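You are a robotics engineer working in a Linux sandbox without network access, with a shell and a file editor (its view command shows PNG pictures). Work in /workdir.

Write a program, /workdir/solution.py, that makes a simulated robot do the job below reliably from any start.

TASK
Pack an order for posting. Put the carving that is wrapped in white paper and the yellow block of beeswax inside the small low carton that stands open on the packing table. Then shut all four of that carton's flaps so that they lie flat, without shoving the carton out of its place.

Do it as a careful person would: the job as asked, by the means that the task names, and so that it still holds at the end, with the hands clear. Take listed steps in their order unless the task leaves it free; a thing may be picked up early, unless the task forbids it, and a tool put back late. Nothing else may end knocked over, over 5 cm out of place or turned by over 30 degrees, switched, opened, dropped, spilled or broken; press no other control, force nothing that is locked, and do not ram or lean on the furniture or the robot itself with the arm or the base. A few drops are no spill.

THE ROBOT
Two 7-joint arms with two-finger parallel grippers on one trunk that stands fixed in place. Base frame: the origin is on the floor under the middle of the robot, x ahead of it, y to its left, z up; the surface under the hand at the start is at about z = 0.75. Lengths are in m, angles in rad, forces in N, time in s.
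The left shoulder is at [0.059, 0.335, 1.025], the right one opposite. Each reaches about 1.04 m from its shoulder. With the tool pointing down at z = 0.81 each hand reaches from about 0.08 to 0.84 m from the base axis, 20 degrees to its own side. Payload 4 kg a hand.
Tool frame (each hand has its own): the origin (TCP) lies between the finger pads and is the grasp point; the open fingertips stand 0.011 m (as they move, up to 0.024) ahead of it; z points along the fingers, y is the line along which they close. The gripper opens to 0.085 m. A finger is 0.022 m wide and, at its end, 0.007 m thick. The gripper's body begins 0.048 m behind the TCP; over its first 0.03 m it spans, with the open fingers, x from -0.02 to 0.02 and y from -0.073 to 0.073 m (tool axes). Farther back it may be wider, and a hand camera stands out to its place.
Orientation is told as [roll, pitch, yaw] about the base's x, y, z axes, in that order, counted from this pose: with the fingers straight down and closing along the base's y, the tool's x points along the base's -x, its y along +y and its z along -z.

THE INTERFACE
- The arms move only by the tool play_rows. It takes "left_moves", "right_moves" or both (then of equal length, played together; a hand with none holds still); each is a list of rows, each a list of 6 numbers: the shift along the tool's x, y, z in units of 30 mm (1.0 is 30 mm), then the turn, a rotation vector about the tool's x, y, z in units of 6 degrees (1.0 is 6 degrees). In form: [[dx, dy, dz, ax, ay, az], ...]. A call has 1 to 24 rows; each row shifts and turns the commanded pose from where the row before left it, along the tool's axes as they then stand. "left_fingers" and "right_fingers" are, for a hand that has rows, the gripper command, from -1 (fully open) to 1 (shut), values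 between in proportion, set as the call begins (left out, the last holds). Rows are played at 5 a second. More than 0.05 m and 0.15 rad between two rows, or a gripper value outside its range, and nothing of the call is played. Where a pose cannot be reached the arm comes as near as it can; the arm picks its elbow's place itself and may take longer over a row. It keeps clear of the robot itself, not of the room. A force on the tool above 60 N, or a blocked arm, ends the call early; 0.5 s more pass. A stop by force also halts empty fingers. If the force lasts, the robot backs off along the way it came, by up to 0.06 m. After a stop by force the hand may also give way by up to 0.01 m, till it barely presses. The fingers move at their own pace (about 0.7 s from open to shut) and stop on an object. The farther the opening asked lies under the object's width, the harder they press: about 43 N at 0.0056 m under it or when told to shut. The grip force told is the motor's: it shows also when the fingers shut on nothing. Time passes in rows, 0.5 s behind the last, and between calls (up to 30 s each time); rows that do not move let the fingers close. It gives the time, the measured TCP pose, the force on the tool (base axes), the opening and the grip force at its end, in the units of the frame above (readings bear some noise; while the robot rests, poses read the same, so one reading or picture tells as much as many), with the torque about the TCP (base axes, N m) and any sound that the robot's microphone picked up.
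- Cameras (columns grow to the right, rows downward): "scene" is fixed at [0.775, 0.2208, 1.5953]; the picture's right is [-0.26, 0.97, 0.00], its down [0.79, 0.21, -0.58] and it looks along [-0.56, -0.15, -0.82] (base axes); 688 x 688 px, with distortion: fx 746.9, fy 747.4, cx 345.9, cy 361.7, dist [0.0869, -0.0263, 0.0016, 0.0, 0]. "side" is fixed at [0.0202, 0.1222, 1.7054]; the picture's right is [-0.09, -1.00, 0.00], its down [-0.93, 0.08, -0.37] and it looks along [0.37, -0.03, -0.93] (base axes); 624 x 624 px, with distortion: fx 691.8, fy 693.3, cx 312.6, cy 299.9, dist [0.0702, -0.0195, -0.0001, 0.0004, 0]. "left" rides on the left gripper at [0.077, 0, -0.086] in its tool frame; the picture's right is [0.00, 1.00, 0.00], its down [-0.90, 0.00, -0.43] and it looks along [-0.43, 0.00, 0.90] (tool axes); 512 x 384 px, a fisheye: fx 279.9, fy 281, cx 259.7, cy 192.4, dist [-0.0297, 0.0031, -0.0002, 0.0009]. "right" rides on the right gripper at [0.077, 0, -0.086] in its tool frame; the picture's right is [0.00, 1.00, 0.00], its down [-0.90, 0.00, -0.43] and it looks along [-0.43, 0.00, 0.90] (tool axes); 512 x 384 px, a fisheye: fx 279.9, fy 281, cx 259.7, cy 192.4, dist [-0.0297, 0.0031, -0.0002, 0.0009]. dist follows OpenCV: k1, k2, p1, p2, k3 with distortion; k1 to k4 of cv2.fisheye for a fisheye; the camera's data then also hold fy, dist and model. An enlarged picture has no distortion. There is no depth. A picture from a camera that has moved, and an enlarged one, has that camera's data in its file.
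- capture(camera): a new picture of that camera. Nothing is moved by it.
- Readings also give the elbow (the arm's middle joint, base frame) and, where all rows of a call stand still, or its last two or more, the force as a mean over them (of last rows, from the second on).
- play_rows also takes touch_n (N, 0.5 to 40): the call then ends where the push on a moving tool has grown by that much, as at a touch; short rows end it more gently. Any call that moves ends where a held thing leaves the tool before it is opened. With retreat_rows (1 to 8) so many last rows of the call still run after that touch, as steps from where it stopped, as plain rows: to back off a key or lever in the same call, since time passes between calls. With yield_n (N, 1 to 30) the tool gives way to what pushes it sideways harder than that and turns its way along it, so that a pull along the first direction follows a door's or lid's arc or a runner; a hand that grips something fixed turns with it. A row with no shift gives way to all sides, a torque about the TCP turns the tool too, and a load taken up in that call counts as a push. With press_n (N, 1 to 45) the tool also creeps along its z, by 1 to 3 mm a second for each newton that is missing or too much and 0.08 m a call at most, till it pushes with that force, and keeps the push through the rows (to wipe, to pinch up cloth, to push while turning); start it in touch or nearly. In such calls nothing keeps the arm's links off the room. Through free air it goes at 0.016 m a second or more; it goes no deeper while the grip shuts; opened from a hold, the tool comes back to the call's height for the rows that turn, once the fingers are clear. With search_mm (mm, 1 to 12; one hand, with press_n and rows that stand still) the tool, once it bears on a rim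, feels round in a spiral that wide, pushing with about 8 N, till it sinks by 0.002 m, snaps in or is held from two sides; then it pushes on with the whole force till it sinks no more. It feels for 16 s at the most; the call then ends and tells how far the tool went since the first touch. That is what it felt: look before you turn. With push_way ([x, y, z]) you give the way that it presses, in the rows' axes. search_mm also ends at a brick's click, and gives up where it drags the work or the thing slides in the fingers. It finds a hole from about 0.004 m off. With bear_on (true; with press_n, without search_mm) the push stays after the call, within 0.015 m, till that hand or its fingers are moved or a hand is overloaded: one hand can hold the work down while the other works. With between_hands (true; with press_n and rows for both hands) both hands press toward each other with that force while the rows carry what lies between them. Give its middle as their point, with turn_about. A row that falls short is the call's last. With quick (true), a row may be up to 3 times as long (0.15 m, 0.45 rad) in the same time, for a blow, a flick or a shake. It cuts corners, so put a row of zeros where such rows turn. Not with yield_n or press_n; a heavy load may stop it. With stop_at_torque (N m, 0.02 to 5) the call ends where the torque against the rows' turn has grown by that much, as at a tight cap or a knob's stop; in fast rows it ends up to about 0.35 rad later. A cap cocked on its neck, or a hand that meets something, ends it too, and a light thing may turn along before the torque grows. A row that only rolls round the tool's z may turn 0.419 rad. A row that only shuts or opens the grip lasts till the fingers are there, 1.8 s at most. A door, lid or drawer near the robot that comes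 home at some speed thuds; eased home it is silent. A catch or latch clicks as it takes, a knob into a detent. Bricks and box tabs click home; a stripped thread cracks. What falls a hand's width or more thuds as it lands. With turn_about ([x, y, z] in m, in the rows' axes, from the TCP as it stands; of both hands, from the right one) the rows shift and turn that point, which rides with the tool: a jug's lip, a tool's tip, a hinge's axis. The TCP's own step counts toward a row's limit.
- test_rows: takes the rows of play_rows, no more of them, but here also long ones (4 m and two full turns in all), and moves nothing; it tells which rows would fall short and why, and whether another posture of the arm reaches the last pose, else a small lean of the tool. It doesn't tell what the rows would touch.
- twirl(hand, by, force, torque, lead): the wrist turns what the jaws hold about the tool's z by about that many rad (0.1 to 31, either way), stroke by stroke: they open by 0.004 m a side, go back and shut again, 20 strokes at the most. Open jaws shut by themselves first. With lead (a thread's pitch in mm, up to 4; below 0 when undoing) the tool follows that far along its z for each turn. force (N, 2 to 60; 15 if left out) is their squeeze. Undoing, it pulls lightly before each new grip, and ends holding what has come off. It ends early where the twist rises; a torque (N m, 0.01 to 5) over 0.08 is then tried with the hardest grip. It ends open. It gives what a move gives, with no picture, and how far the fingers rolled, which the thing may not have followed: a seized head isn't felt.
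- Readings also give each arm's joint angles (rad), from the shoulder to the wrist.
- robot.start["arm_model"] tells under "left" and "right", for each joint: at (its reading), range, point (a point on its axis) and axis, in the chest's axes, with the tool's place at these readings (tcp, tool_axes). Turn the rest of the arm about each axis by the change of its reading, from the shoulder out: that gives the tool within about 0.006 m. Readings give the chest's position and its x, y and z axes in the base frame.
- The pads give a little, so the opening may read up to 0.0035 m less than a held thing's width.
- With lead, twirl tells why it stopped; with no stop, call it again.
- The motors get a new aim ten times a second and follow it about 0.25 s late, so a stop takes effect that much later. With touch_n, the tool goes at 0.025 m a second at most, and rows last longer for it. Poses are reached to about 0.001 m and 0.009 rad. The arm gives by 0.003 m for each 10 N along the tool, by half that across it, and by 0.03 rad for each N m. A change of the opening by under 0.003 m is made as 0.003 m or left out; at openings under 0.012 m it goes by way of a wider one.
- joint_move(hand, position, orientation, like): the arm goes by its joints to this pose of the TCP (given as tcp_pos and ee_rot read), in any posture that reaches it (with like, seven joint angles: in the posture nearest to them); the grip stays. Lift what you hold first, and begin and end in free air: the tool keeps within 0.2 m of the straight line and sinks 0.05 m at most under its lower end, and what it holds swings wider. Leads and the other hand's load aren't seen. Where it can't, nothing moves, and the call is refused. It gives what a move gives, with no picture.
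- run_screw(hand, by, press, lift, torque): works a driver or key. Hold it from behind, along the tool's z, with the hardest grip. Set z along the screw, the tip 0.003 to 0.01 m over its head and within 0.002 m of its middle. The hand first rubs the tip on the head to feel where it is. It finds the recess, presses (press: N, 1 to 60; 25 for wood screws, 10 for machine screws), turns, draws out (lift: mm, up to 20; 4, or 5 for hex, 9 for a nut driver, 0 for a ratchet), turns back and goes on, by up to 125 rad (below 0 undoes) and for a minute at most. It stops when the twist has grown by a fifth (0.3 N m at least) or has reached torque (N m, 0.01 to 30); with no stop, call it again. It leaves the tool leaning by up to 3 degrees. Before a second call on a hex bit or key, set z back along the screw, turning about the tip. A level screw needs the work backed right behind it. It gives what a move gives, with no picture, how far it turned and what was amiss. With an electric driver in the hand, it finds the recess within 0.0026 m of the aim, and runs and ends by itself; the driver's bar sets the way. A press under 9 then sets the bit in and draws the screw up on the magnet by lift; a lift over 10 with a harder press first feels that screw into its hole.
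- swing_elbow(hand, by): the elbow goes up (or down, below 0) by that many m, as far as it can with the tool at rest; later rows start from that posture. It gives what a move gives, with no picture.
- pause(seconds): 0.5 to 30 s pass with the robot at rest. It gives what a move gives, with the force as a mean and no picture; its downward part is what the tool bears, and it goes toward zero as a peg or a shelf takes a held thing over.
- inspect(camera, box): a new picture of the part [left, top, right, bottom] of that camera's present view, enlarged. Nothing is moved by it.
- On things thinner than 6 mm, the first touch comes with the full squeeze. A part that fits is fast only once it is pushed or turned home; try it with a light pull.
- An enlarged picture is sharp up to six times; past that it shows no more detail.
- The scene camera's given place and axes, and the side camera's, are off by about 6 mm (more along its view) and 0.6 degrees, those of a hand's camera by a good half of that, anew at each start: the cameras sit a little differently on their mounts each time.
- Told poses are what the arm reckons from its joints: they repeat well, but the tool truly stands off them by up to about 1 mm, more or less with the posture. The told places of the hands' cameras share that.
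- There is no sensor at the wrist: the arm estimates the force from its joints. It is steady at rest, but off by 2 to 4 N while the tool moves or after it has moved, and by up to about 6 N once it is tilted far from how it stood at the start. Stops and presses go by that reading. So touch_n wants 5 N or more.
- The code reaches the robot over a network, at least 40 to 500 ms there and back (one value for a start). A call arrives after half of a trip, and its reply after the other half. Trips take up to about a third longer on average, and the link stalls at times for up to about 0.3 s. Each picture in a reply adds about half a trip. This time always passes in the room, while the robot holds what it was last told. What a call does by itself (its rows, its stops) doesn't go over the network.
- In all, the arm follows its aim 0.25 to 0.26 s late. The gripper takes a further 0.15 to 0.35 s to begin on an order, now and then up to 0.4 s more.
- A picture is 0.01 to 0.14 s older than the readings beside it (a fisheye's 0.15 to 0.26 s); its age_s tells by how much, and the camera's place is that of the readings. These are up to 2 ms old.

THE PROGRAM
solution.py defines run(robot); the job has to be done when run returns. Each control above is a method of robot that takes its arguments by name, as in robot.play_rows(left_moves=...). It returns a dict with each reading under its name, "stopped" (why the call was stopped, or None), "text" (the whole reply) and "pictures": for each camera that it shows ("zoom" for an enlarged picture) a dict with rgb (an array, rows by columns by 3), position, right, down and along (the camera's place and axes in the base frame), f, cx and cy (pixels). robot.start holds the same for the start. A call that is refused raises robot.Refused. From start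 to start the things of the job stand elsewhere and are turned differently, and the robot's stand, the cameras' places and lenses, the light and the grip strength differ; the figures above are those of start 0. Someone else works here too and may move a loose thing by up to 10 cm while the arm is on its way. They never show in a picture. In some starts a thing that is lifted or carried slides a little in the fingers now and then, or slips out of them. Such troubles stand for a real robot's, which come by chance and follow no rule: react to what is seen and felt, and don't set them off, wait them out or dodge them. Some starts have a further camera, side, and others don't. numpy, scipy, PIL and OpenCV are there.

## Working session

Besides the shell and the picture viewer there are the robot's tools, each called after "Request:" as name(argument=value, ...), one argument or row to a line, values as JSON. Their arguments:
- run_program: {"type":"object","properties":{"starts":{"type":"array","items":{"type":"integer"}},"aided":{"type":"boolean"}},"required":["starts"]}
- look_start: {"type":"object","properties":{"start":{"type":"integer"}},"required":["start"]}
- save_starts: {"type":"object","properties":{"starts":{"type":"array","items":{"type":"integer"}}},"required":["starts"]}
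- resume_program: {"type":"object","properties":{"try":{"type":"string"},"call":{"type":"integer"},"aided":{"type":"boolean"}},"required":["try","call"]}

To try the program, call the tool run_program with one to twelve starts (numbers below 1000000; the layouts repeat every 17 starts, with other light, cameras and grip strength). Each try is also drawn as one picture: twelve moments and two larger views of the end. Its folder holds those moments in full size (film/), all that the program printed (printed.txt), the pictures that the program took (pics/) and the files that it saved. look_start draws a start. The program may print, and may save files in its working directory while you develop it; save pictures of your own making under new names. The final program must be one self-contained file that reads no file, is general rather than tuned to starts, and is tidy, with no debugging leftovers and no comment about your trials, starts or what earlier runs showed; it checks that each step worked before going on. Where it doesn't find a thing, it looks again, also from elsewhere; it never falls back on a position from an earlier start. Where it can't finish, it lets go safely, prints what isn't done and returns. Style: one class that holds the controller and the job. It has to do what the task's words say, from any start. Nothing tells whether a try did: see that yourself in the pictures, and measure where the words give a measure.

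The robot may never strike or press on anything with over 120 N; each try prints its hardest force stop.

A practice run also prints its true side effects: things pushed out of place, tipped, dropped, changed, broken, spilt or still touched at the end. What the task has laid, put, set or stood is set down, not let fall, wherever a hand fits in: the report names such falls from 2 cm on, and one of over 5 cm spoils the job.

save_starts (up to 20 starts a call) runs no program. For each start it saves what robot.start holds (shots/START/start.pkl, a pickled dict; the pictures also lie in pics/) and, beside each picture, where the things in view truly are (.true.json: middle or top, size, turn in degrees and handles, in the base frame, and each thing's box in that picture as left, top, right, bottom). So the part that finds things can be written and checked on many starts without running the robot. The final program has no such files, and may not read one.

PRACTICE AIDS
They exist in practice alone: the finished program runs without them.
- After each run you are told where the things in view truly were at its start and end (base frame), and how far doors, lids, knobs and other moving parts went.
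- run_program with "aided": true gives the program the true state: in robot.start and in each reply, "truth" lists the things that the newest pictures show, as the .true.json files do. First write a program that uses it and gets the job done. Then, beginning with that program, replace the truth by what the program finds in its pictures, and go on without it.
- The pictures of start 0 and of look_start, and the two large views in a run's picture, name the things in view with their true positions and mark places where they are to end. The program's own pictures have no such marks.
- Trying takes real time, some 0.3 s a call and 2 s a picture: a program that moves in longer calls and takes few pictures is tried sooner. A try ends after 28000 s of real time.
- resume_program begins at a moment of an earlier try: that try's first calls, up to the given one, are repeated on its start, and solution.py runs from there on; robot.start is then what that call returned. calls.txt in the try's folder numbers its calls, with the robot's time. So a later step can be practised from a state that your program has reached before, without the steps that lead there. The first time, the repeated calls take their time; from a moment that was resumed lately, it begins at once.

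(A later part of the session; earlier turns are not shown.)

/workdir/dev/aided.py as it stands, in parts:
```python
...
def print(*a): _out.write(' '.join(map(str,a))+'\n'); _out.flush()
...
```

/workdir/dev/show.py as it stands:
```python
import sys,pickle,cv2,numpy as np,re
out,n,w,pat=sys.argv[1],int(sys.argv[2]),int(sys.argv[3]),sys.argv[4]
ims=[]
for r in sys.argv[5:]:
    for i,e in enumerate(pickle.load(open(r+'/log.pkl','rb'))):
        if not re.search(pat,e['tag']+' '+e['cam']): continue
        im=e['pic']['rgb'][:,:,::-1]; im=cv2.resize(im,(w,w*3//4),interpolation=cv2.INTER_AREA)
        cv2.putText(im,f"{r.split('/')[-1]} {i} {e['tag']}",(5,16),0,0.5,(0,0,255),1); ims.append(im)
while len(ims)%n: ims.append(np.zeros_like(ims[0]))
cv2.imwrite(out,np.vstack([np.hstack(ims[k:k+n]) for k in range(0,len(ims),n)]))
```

View /workdir/dev/t.png

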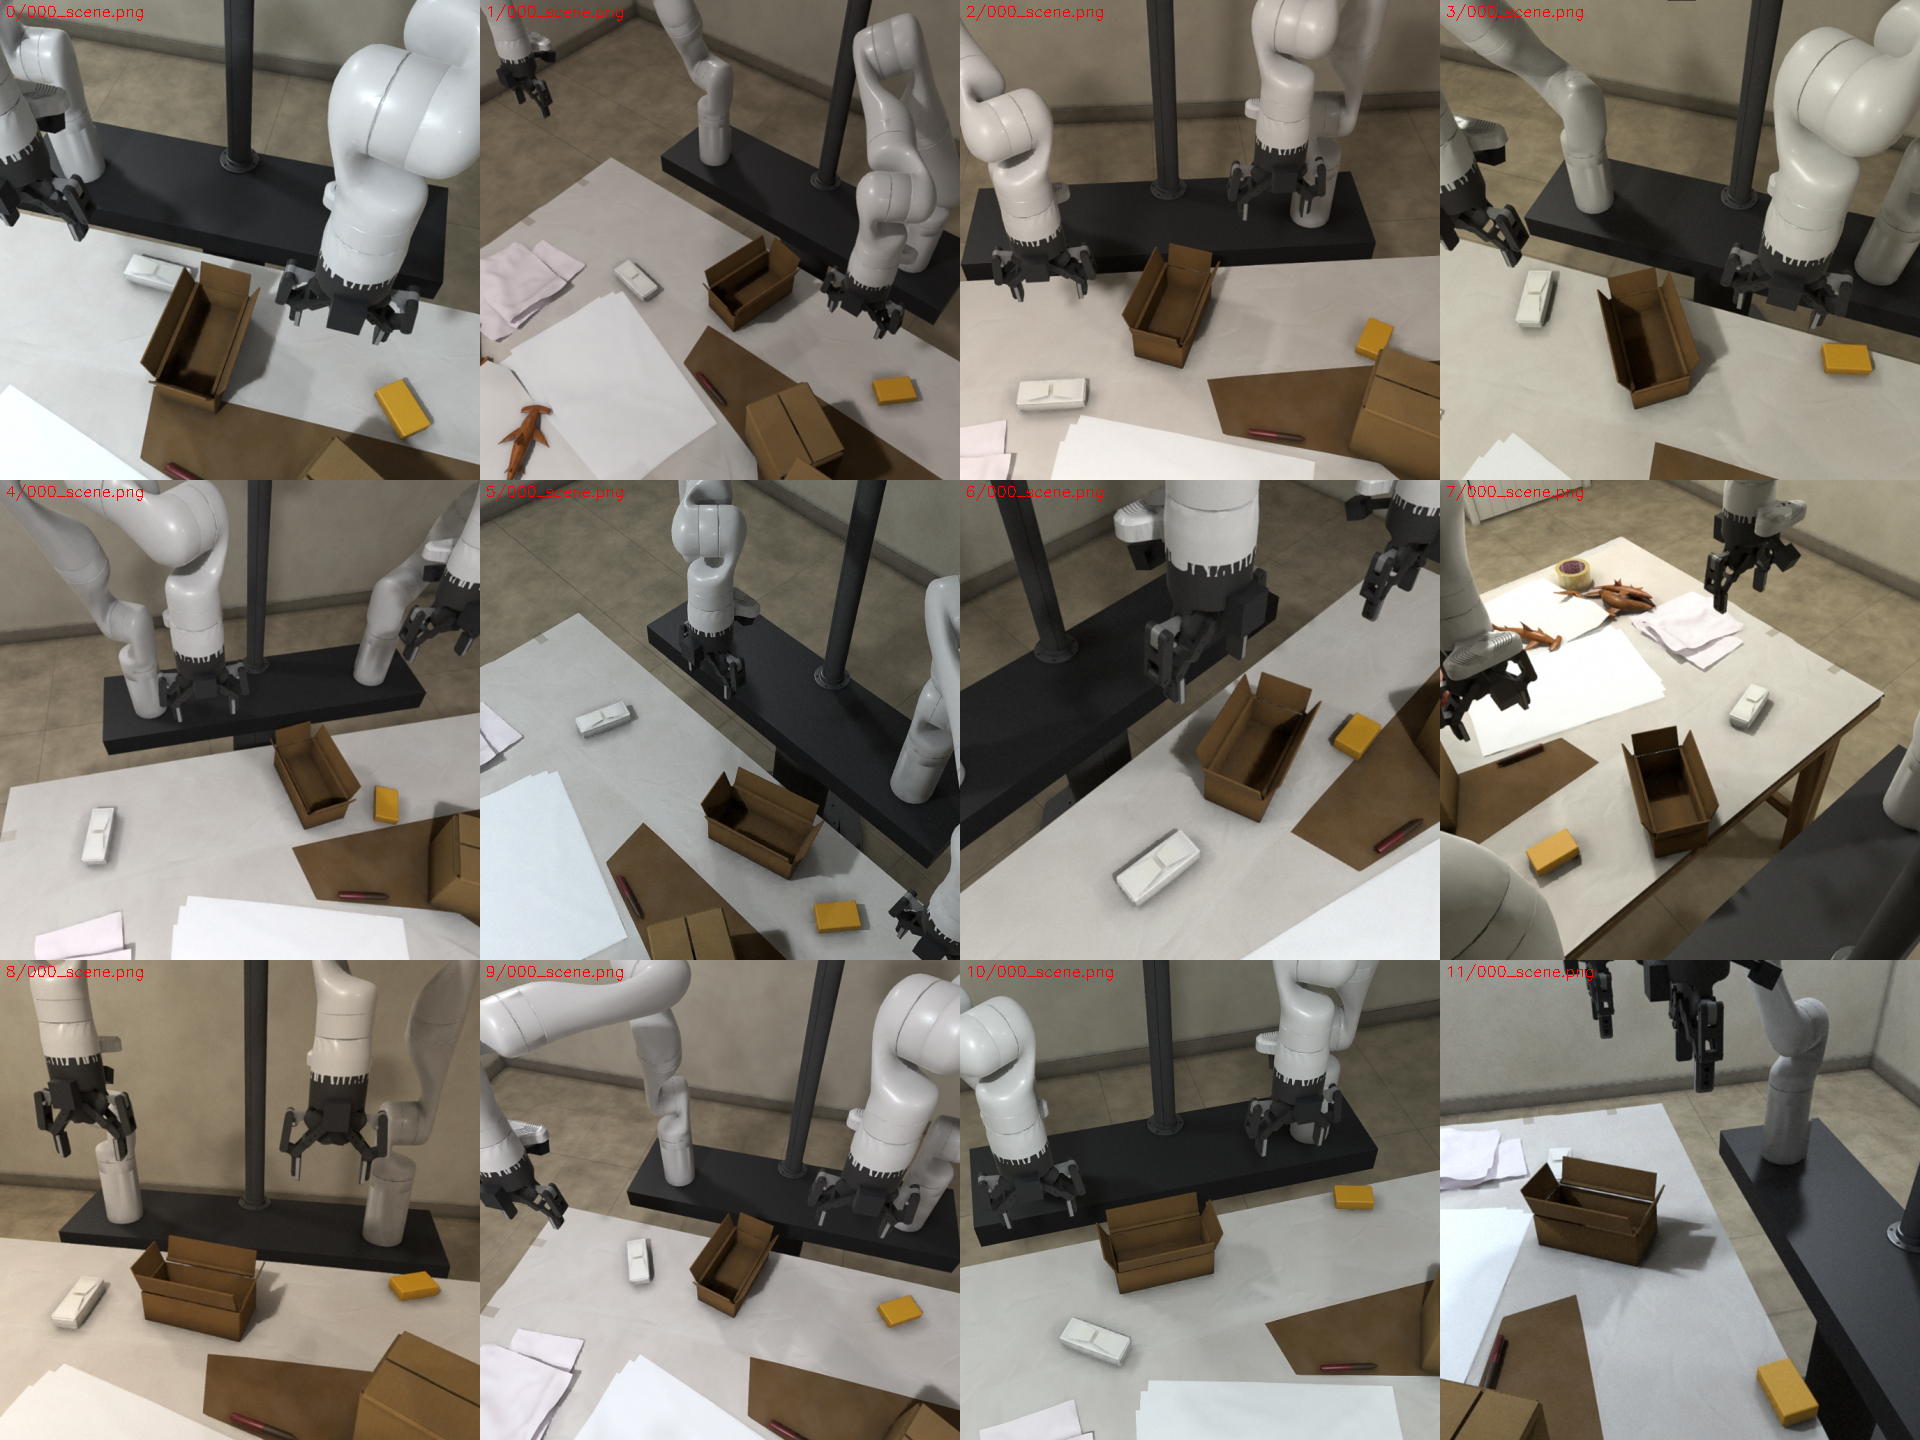

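View /workdir/dev/t2.png

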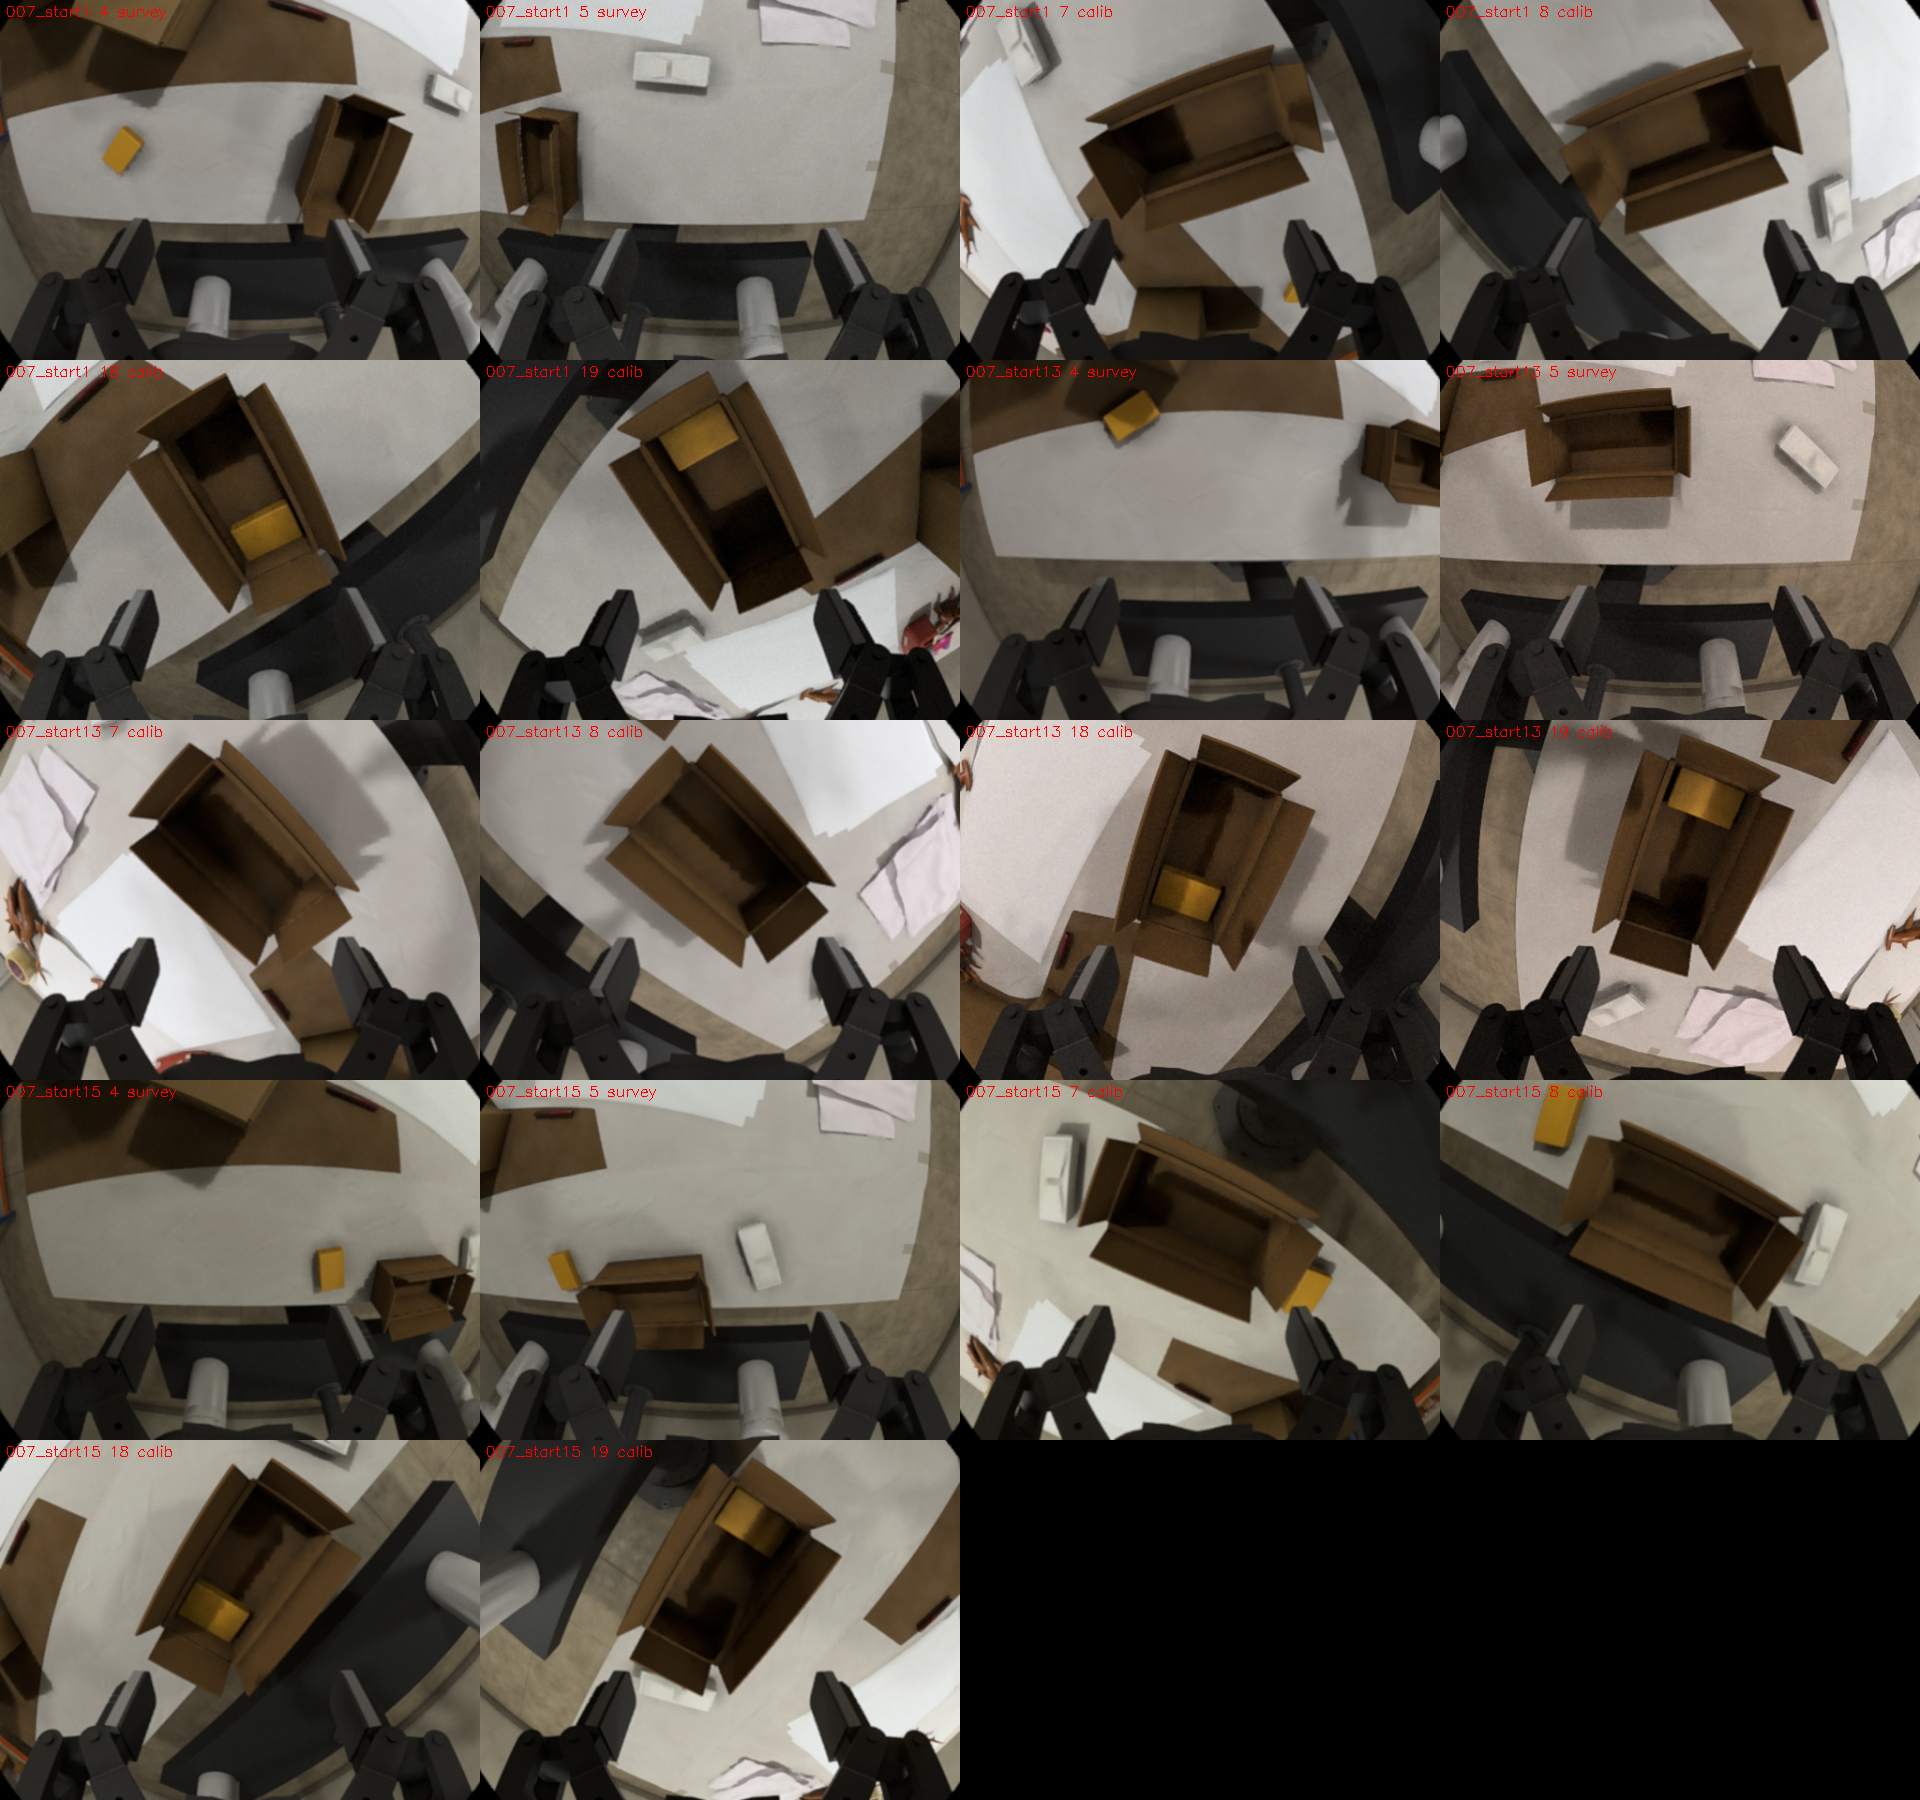

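```bash
cd /workdir; python dev/show.py dev/t.png 4 480 '(hover|near|lift|over)_parcel' runs/007_start1 runs/007_start12 runs/007_start13 runs/007_start15;  python dev/show.py dev/t2.png 5 384 '(hover|near|lift|over|in)_wax' runs/007_start12 runs/007_start13
```

```text
(no output)
```

View /workdir/dev/t.png

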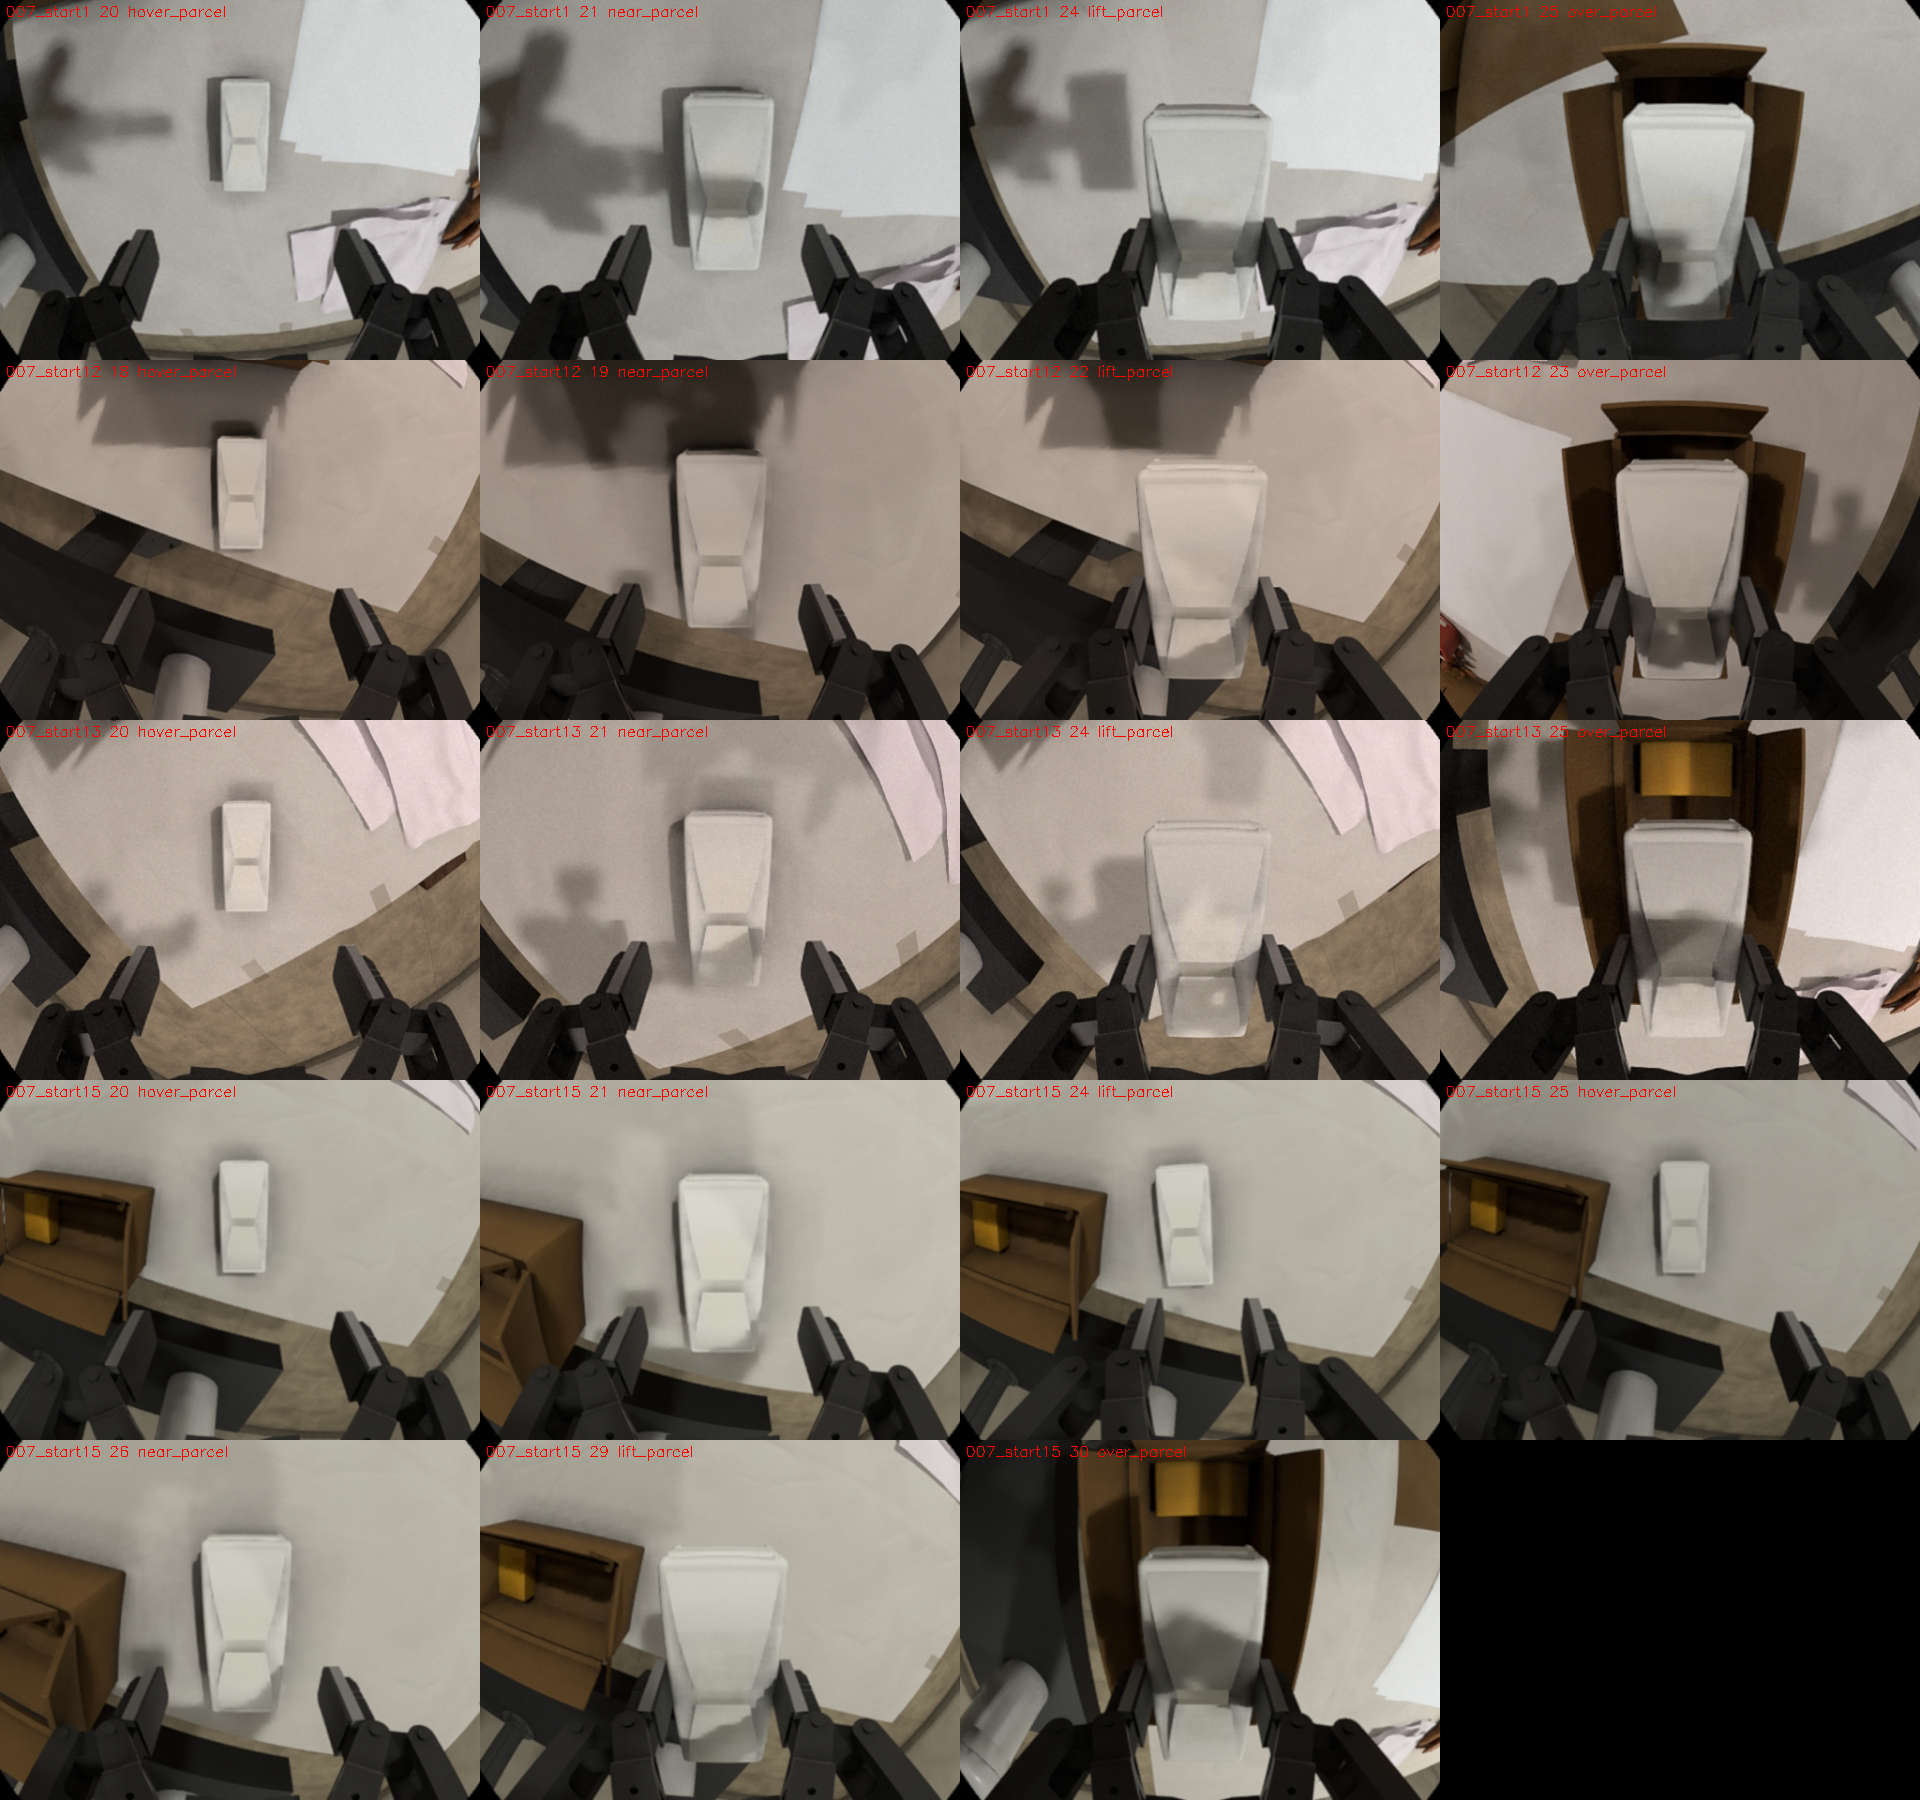

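View /workdir/dev/t2.png

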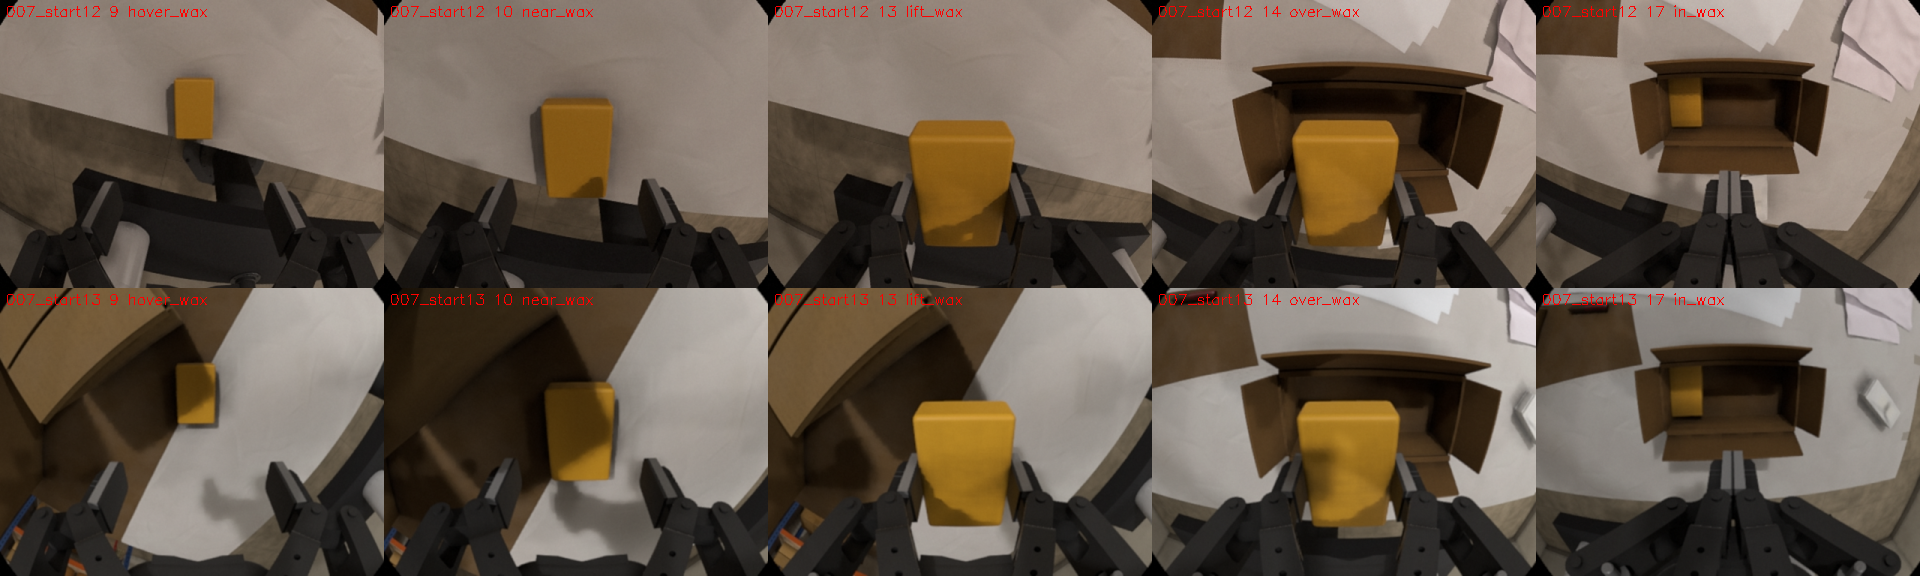

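```bash
cd /workdir; cat > /tmp/a.py <<'E'
import pickle,numpy as np,json,glob
s=pickle.load(open('shots/0/start.pkl','rb'))
am=s['arm_model']; print(json.dumps(am['left'])[:1500])
for r in ('007_start1','007_start12','007_start13','007_start15'):
    for e in pickle.load(open(f'runs/{r}/log.pkl','rb')):
        if e['tag']=='survey': print(r,e['cam'],e['read'][e['cam']+'_joint angles'])
        if e['tag']=='parked': print(r,'park',e['read']['left_joint angles'],e['read']['right_joint angles'])
for i in range(17):
    s=pickle.load(open(f'shots/{i}/start.pkl','rb'))
    T={}
    for f in glob.glob(f'shots/{i}/pics/*.true.json'):
        for t in json.load(open(f))['things']:
            if 'centre' in t and 'size' in t: T[t['name']]=t
    f=lambda n:(T[n]['centre'][:2],T[n]['yaw']) if n in T else None
    print(i,np.round(s['left_tcp_pos'],2),np.round(s['right_tcp_pos'],2),f('flat table carton'),f('beeswax block'),f('carving wrapped in paper'),f('tall table carton'))
    if i in(1,7): print({k:(v['centre'],v['size']) for k,v in T.items()})
E
python /tmp/a.py
```

```text
{"at": [-0.14224, 0.30508, -0.41661, 1.48667, 0.12427, 1.37549, 2.86025], "range": [[-3.05433, 3.05433], [-2.19911, 2.19911], [-3.05433, 3.05433], [0.03491, 2.53073], [-3.05433, 3.05433], [-2.04204, 2.04204], [-3.05433, 3.05433]], "point": [[0.06, 0.33, -0.1284], [0.0592, 0.3353, 0.0], [0.1209, 0.3506, 0.2007], [0.1819, 0.3534, 0.4021], [0.3767, 0.2906, 0.3625], [0.4765, 0.2616, 0.342], [0.4765, 0.2614, 0.1745]], "axis": [[0.0, 0.0, -1.0], [-0.1418, 0.9899, 0.0], [0.2974, 0.0426, 0.9538], [0.2523, 0.96, -0.1216], [0.9425, -0.2723, -0.1937], [0.2775, 0.9607, 0.0001], [0.0003, 0.0, -1.0]], "slides": [false, false, false, false, false, false, false], "tcp": [0.4766, 0.2614, 0.0325], "tool_axes": [[-1.0, -0.0001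, -0.0003], [-0.0001, 1.0, 0.0], [0.0003, 0.0, -1.0]]}
007_start1 left [0.476, 0.33, 0.443, 1.307, -0.134, 1.536, -0.045]
007_start1 right [0.11, 0.325, -0.098, 1.293, 0.031, 1.522, -0.202]
007_start1 park [0.148, 0.058, 0.66, 1.703, -0.035, 1.395, 0.12] [-0.304, 0.058, 0.178, 1.691, -0.014, 1.395, 0.084]
007_start12 left [0.387, 0.325, 0.314, 1.302, -0.101, 1.532, -0.082]
007_start12 right [0.328, 0.316, 0.218, 1.312, -0.066, 1.515, -0.117]
007_start12 park [0.042, 0.054, 0.546, 1.7, -0.03, 1.396, 0.11] [-0.037, 0.059, 0.461, 1.698, -0.024, 1.395, 0.103]
007_start13 left [0.213, 0.323, 0.056, 1.29, -0.021, 1.534, -0.164]
007_start13 right [-0.162, 0.367, -0.522, 1.283, 0.178, 1.538, -0.339]
007_start13 park [-0.173, 0.056, 0.314, 1.693, -0.021, 1.395, 0.094] [-0.681, 0.07, -0.23, 1.681, 0.016, 1.391, 0.047]
007_start15 left [0.403, 0.323, 0.339, 1.306, -0.11, 1.527, -0.079]
007_start15 right [2.754, -0.391, 2.337, 1.321, 0.281, 1.541, -0.389]
007_start15 park [0.063, 0.059, 0.565, 1.695, -0.03, 1.398, 0.106] [1.991, -0.056, 2.492, 1.705, 0.03, 1.391, 0.093]
0 [0.48 0.26 1.06] [ 0.44 -0.12  1.08] ([0.425, 0.07], -3.0) ([0.438, 0.402], 38.0) ([0.299, -0.065], 88.0) ([0.641, 0.326], 61.0)
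1 [0.51 0.37 1.04] [ 0.47 -0.58  1.05] ([0.427, 0.085], -13.0) ([0.434, 0.475], -44.0) ([0.57, -0.169], 82.0) ([0.691, 0.376], 61.0)
{'carving wrapped in paper': ([0.57, -0.169, 0.766], [0.12, 0.05, 0.032]), 'beeswax block': ([0.434, 0.475, 0.762], [0.08, 0.05, 0.025]), 'tall table carton': ([0.691, 0.376, 0.821], [0.15, 0.125, 0.142]), 'dark red pen': ([0.677, 0.163, 0.757], [0.1, 0.012, 0.013]), 'flat table carton': ([0.427, 0.085, 0.783], [0.19, 0.1, 0.066])}
2 [0.43 0.16 1.11] [ 0.51 -0.19  1.04] ([0.37, -0.005], -22.0) ([0.442, 0.383], 148.0) ([0.521, -0.233], -91.0) None
3 [0.44 0.14 1.06] [ 0.48 -0.26  1.08] ([0.407, -0.064], -146.0) ([0.309, 0.285], 106.0) ([0.366, -0.318], 16.0) ([0.691, 0.326], 62.0)
4 [0.41 0.21 1.14] [ 0.42 -0.19  1.08] ([0.418, 0.026], 8.0) ([0.498, 0.187], 156.0) ([0.447, -0.455], -9.0) ([0.691, 0.276], 62.0)
5 [0.47 0.59 1.03] [0.37 0.03 1.09] ([0.403, 0.198], -74.0) ([0.416, 0.416], -38.0) ([0.45, -0.268], -17.0) ([0.691, 0.326], 61.0)
6 [0.48 0.25 1.03] [ 0.45 -0.09  1.1 ] ([0.433, 0.053], -73.0) ([0.523, 0.226], -85.0) ([0.452, -0.187], -96.0) ([0.691, 0.326], 61.0)
7 [0.49 0.23 1.06] [ 0.42 -0.19  1.11] ([0.363, 0.021], 153.0) ([0.43, 0.238], -97.0) ([0.444, -0.294], -72.0) ([0.691, 0.376], 62.0)
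{'carving wrapped in paper': ([0.444, -0.294, 0.766], [0.12, 0.05, 0.032]), 'beeswax block': ([0.43, 0.238, 0.762], [0.08, 0.05, 0.025]), 'tall table carton': ([0.691, 0.376, 0.821], [0.15, 0.125, 0.142]), 'dark red pen': ([0.677, 0.163, 0.757], [0.1, 0.012, 0.013]), 'flat table carton': ([0.363, 0.021, 0.783], [0.19, 0.1, 0.066])}
8 [0.42 0.18 1.07] [ 0.42 -0.19  1.08] ([0.405, -0.035], -99.0) ([0.272, 0.368], -67.0) ([0.423, -0.27], 0.0) ([0.641, 0.326], 62.0)
9 [0.44 0.12 1.13] [ 0.52 -0.42  1.06] ([0.373, -0.079], -14.0) ([0.364, 0.305], 124.0) ([0.396, -0.323], 27.0) None
10 [0.45 0.1  1.1 ] [ 0.45 -0.3   1.05] ([0.368, -0.104], -90.0) ([0.308, 0.333], 73.0) ([0.516, -0.259], 53.0) None
11 [0.37 0.04 1.14] [ 0.44 -0.33  1.07] ([0.497, -0.128], -32.0) ([0.299, 0.259], -85.0) ([0.546, -0.357], -99.0) None
12 [0.38 0.   1.04] [ 0.53 -0.45  1.03] ([0.575, -0.206], -75.0) ([0.373, 0.266], -165.0) ([0.404, -0.303], 22.0) None
13 [0.44 0.12 1.07] [ 0.47 -0.28  1.09] ([0.554, -0.144], 90.0) ([0.591, 0.366], -61.0) ([0.534, -0.461], -124.0) ([0.741, 0.326], 62.0)
14 [0.4  0.22 1.12] [ 0.37 -0.05  1.06] ([0.414, 0.066], 4.0) ([0.41, 0.464], -94.0) ([0.509, -0.16], -47.0) None
15 [ 0.54 -0.01  1.06] [ 0.43 -0.33  1.12] ([0.331, -0.122], 95.0) ([0.359, 0.081], 11.0) ([0.389, -0.315], -161.0) ([0.691, 0.276], 62.0)
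16 [0.42 0.19 1.09] [ 0.49 -0.22  1.04] ([0.4, 0.033], 22.0) ([0.36, 0.253], 173.0) ([0.365, -0.29], 128.0) ([0.641, 0.276], 62.0)
```

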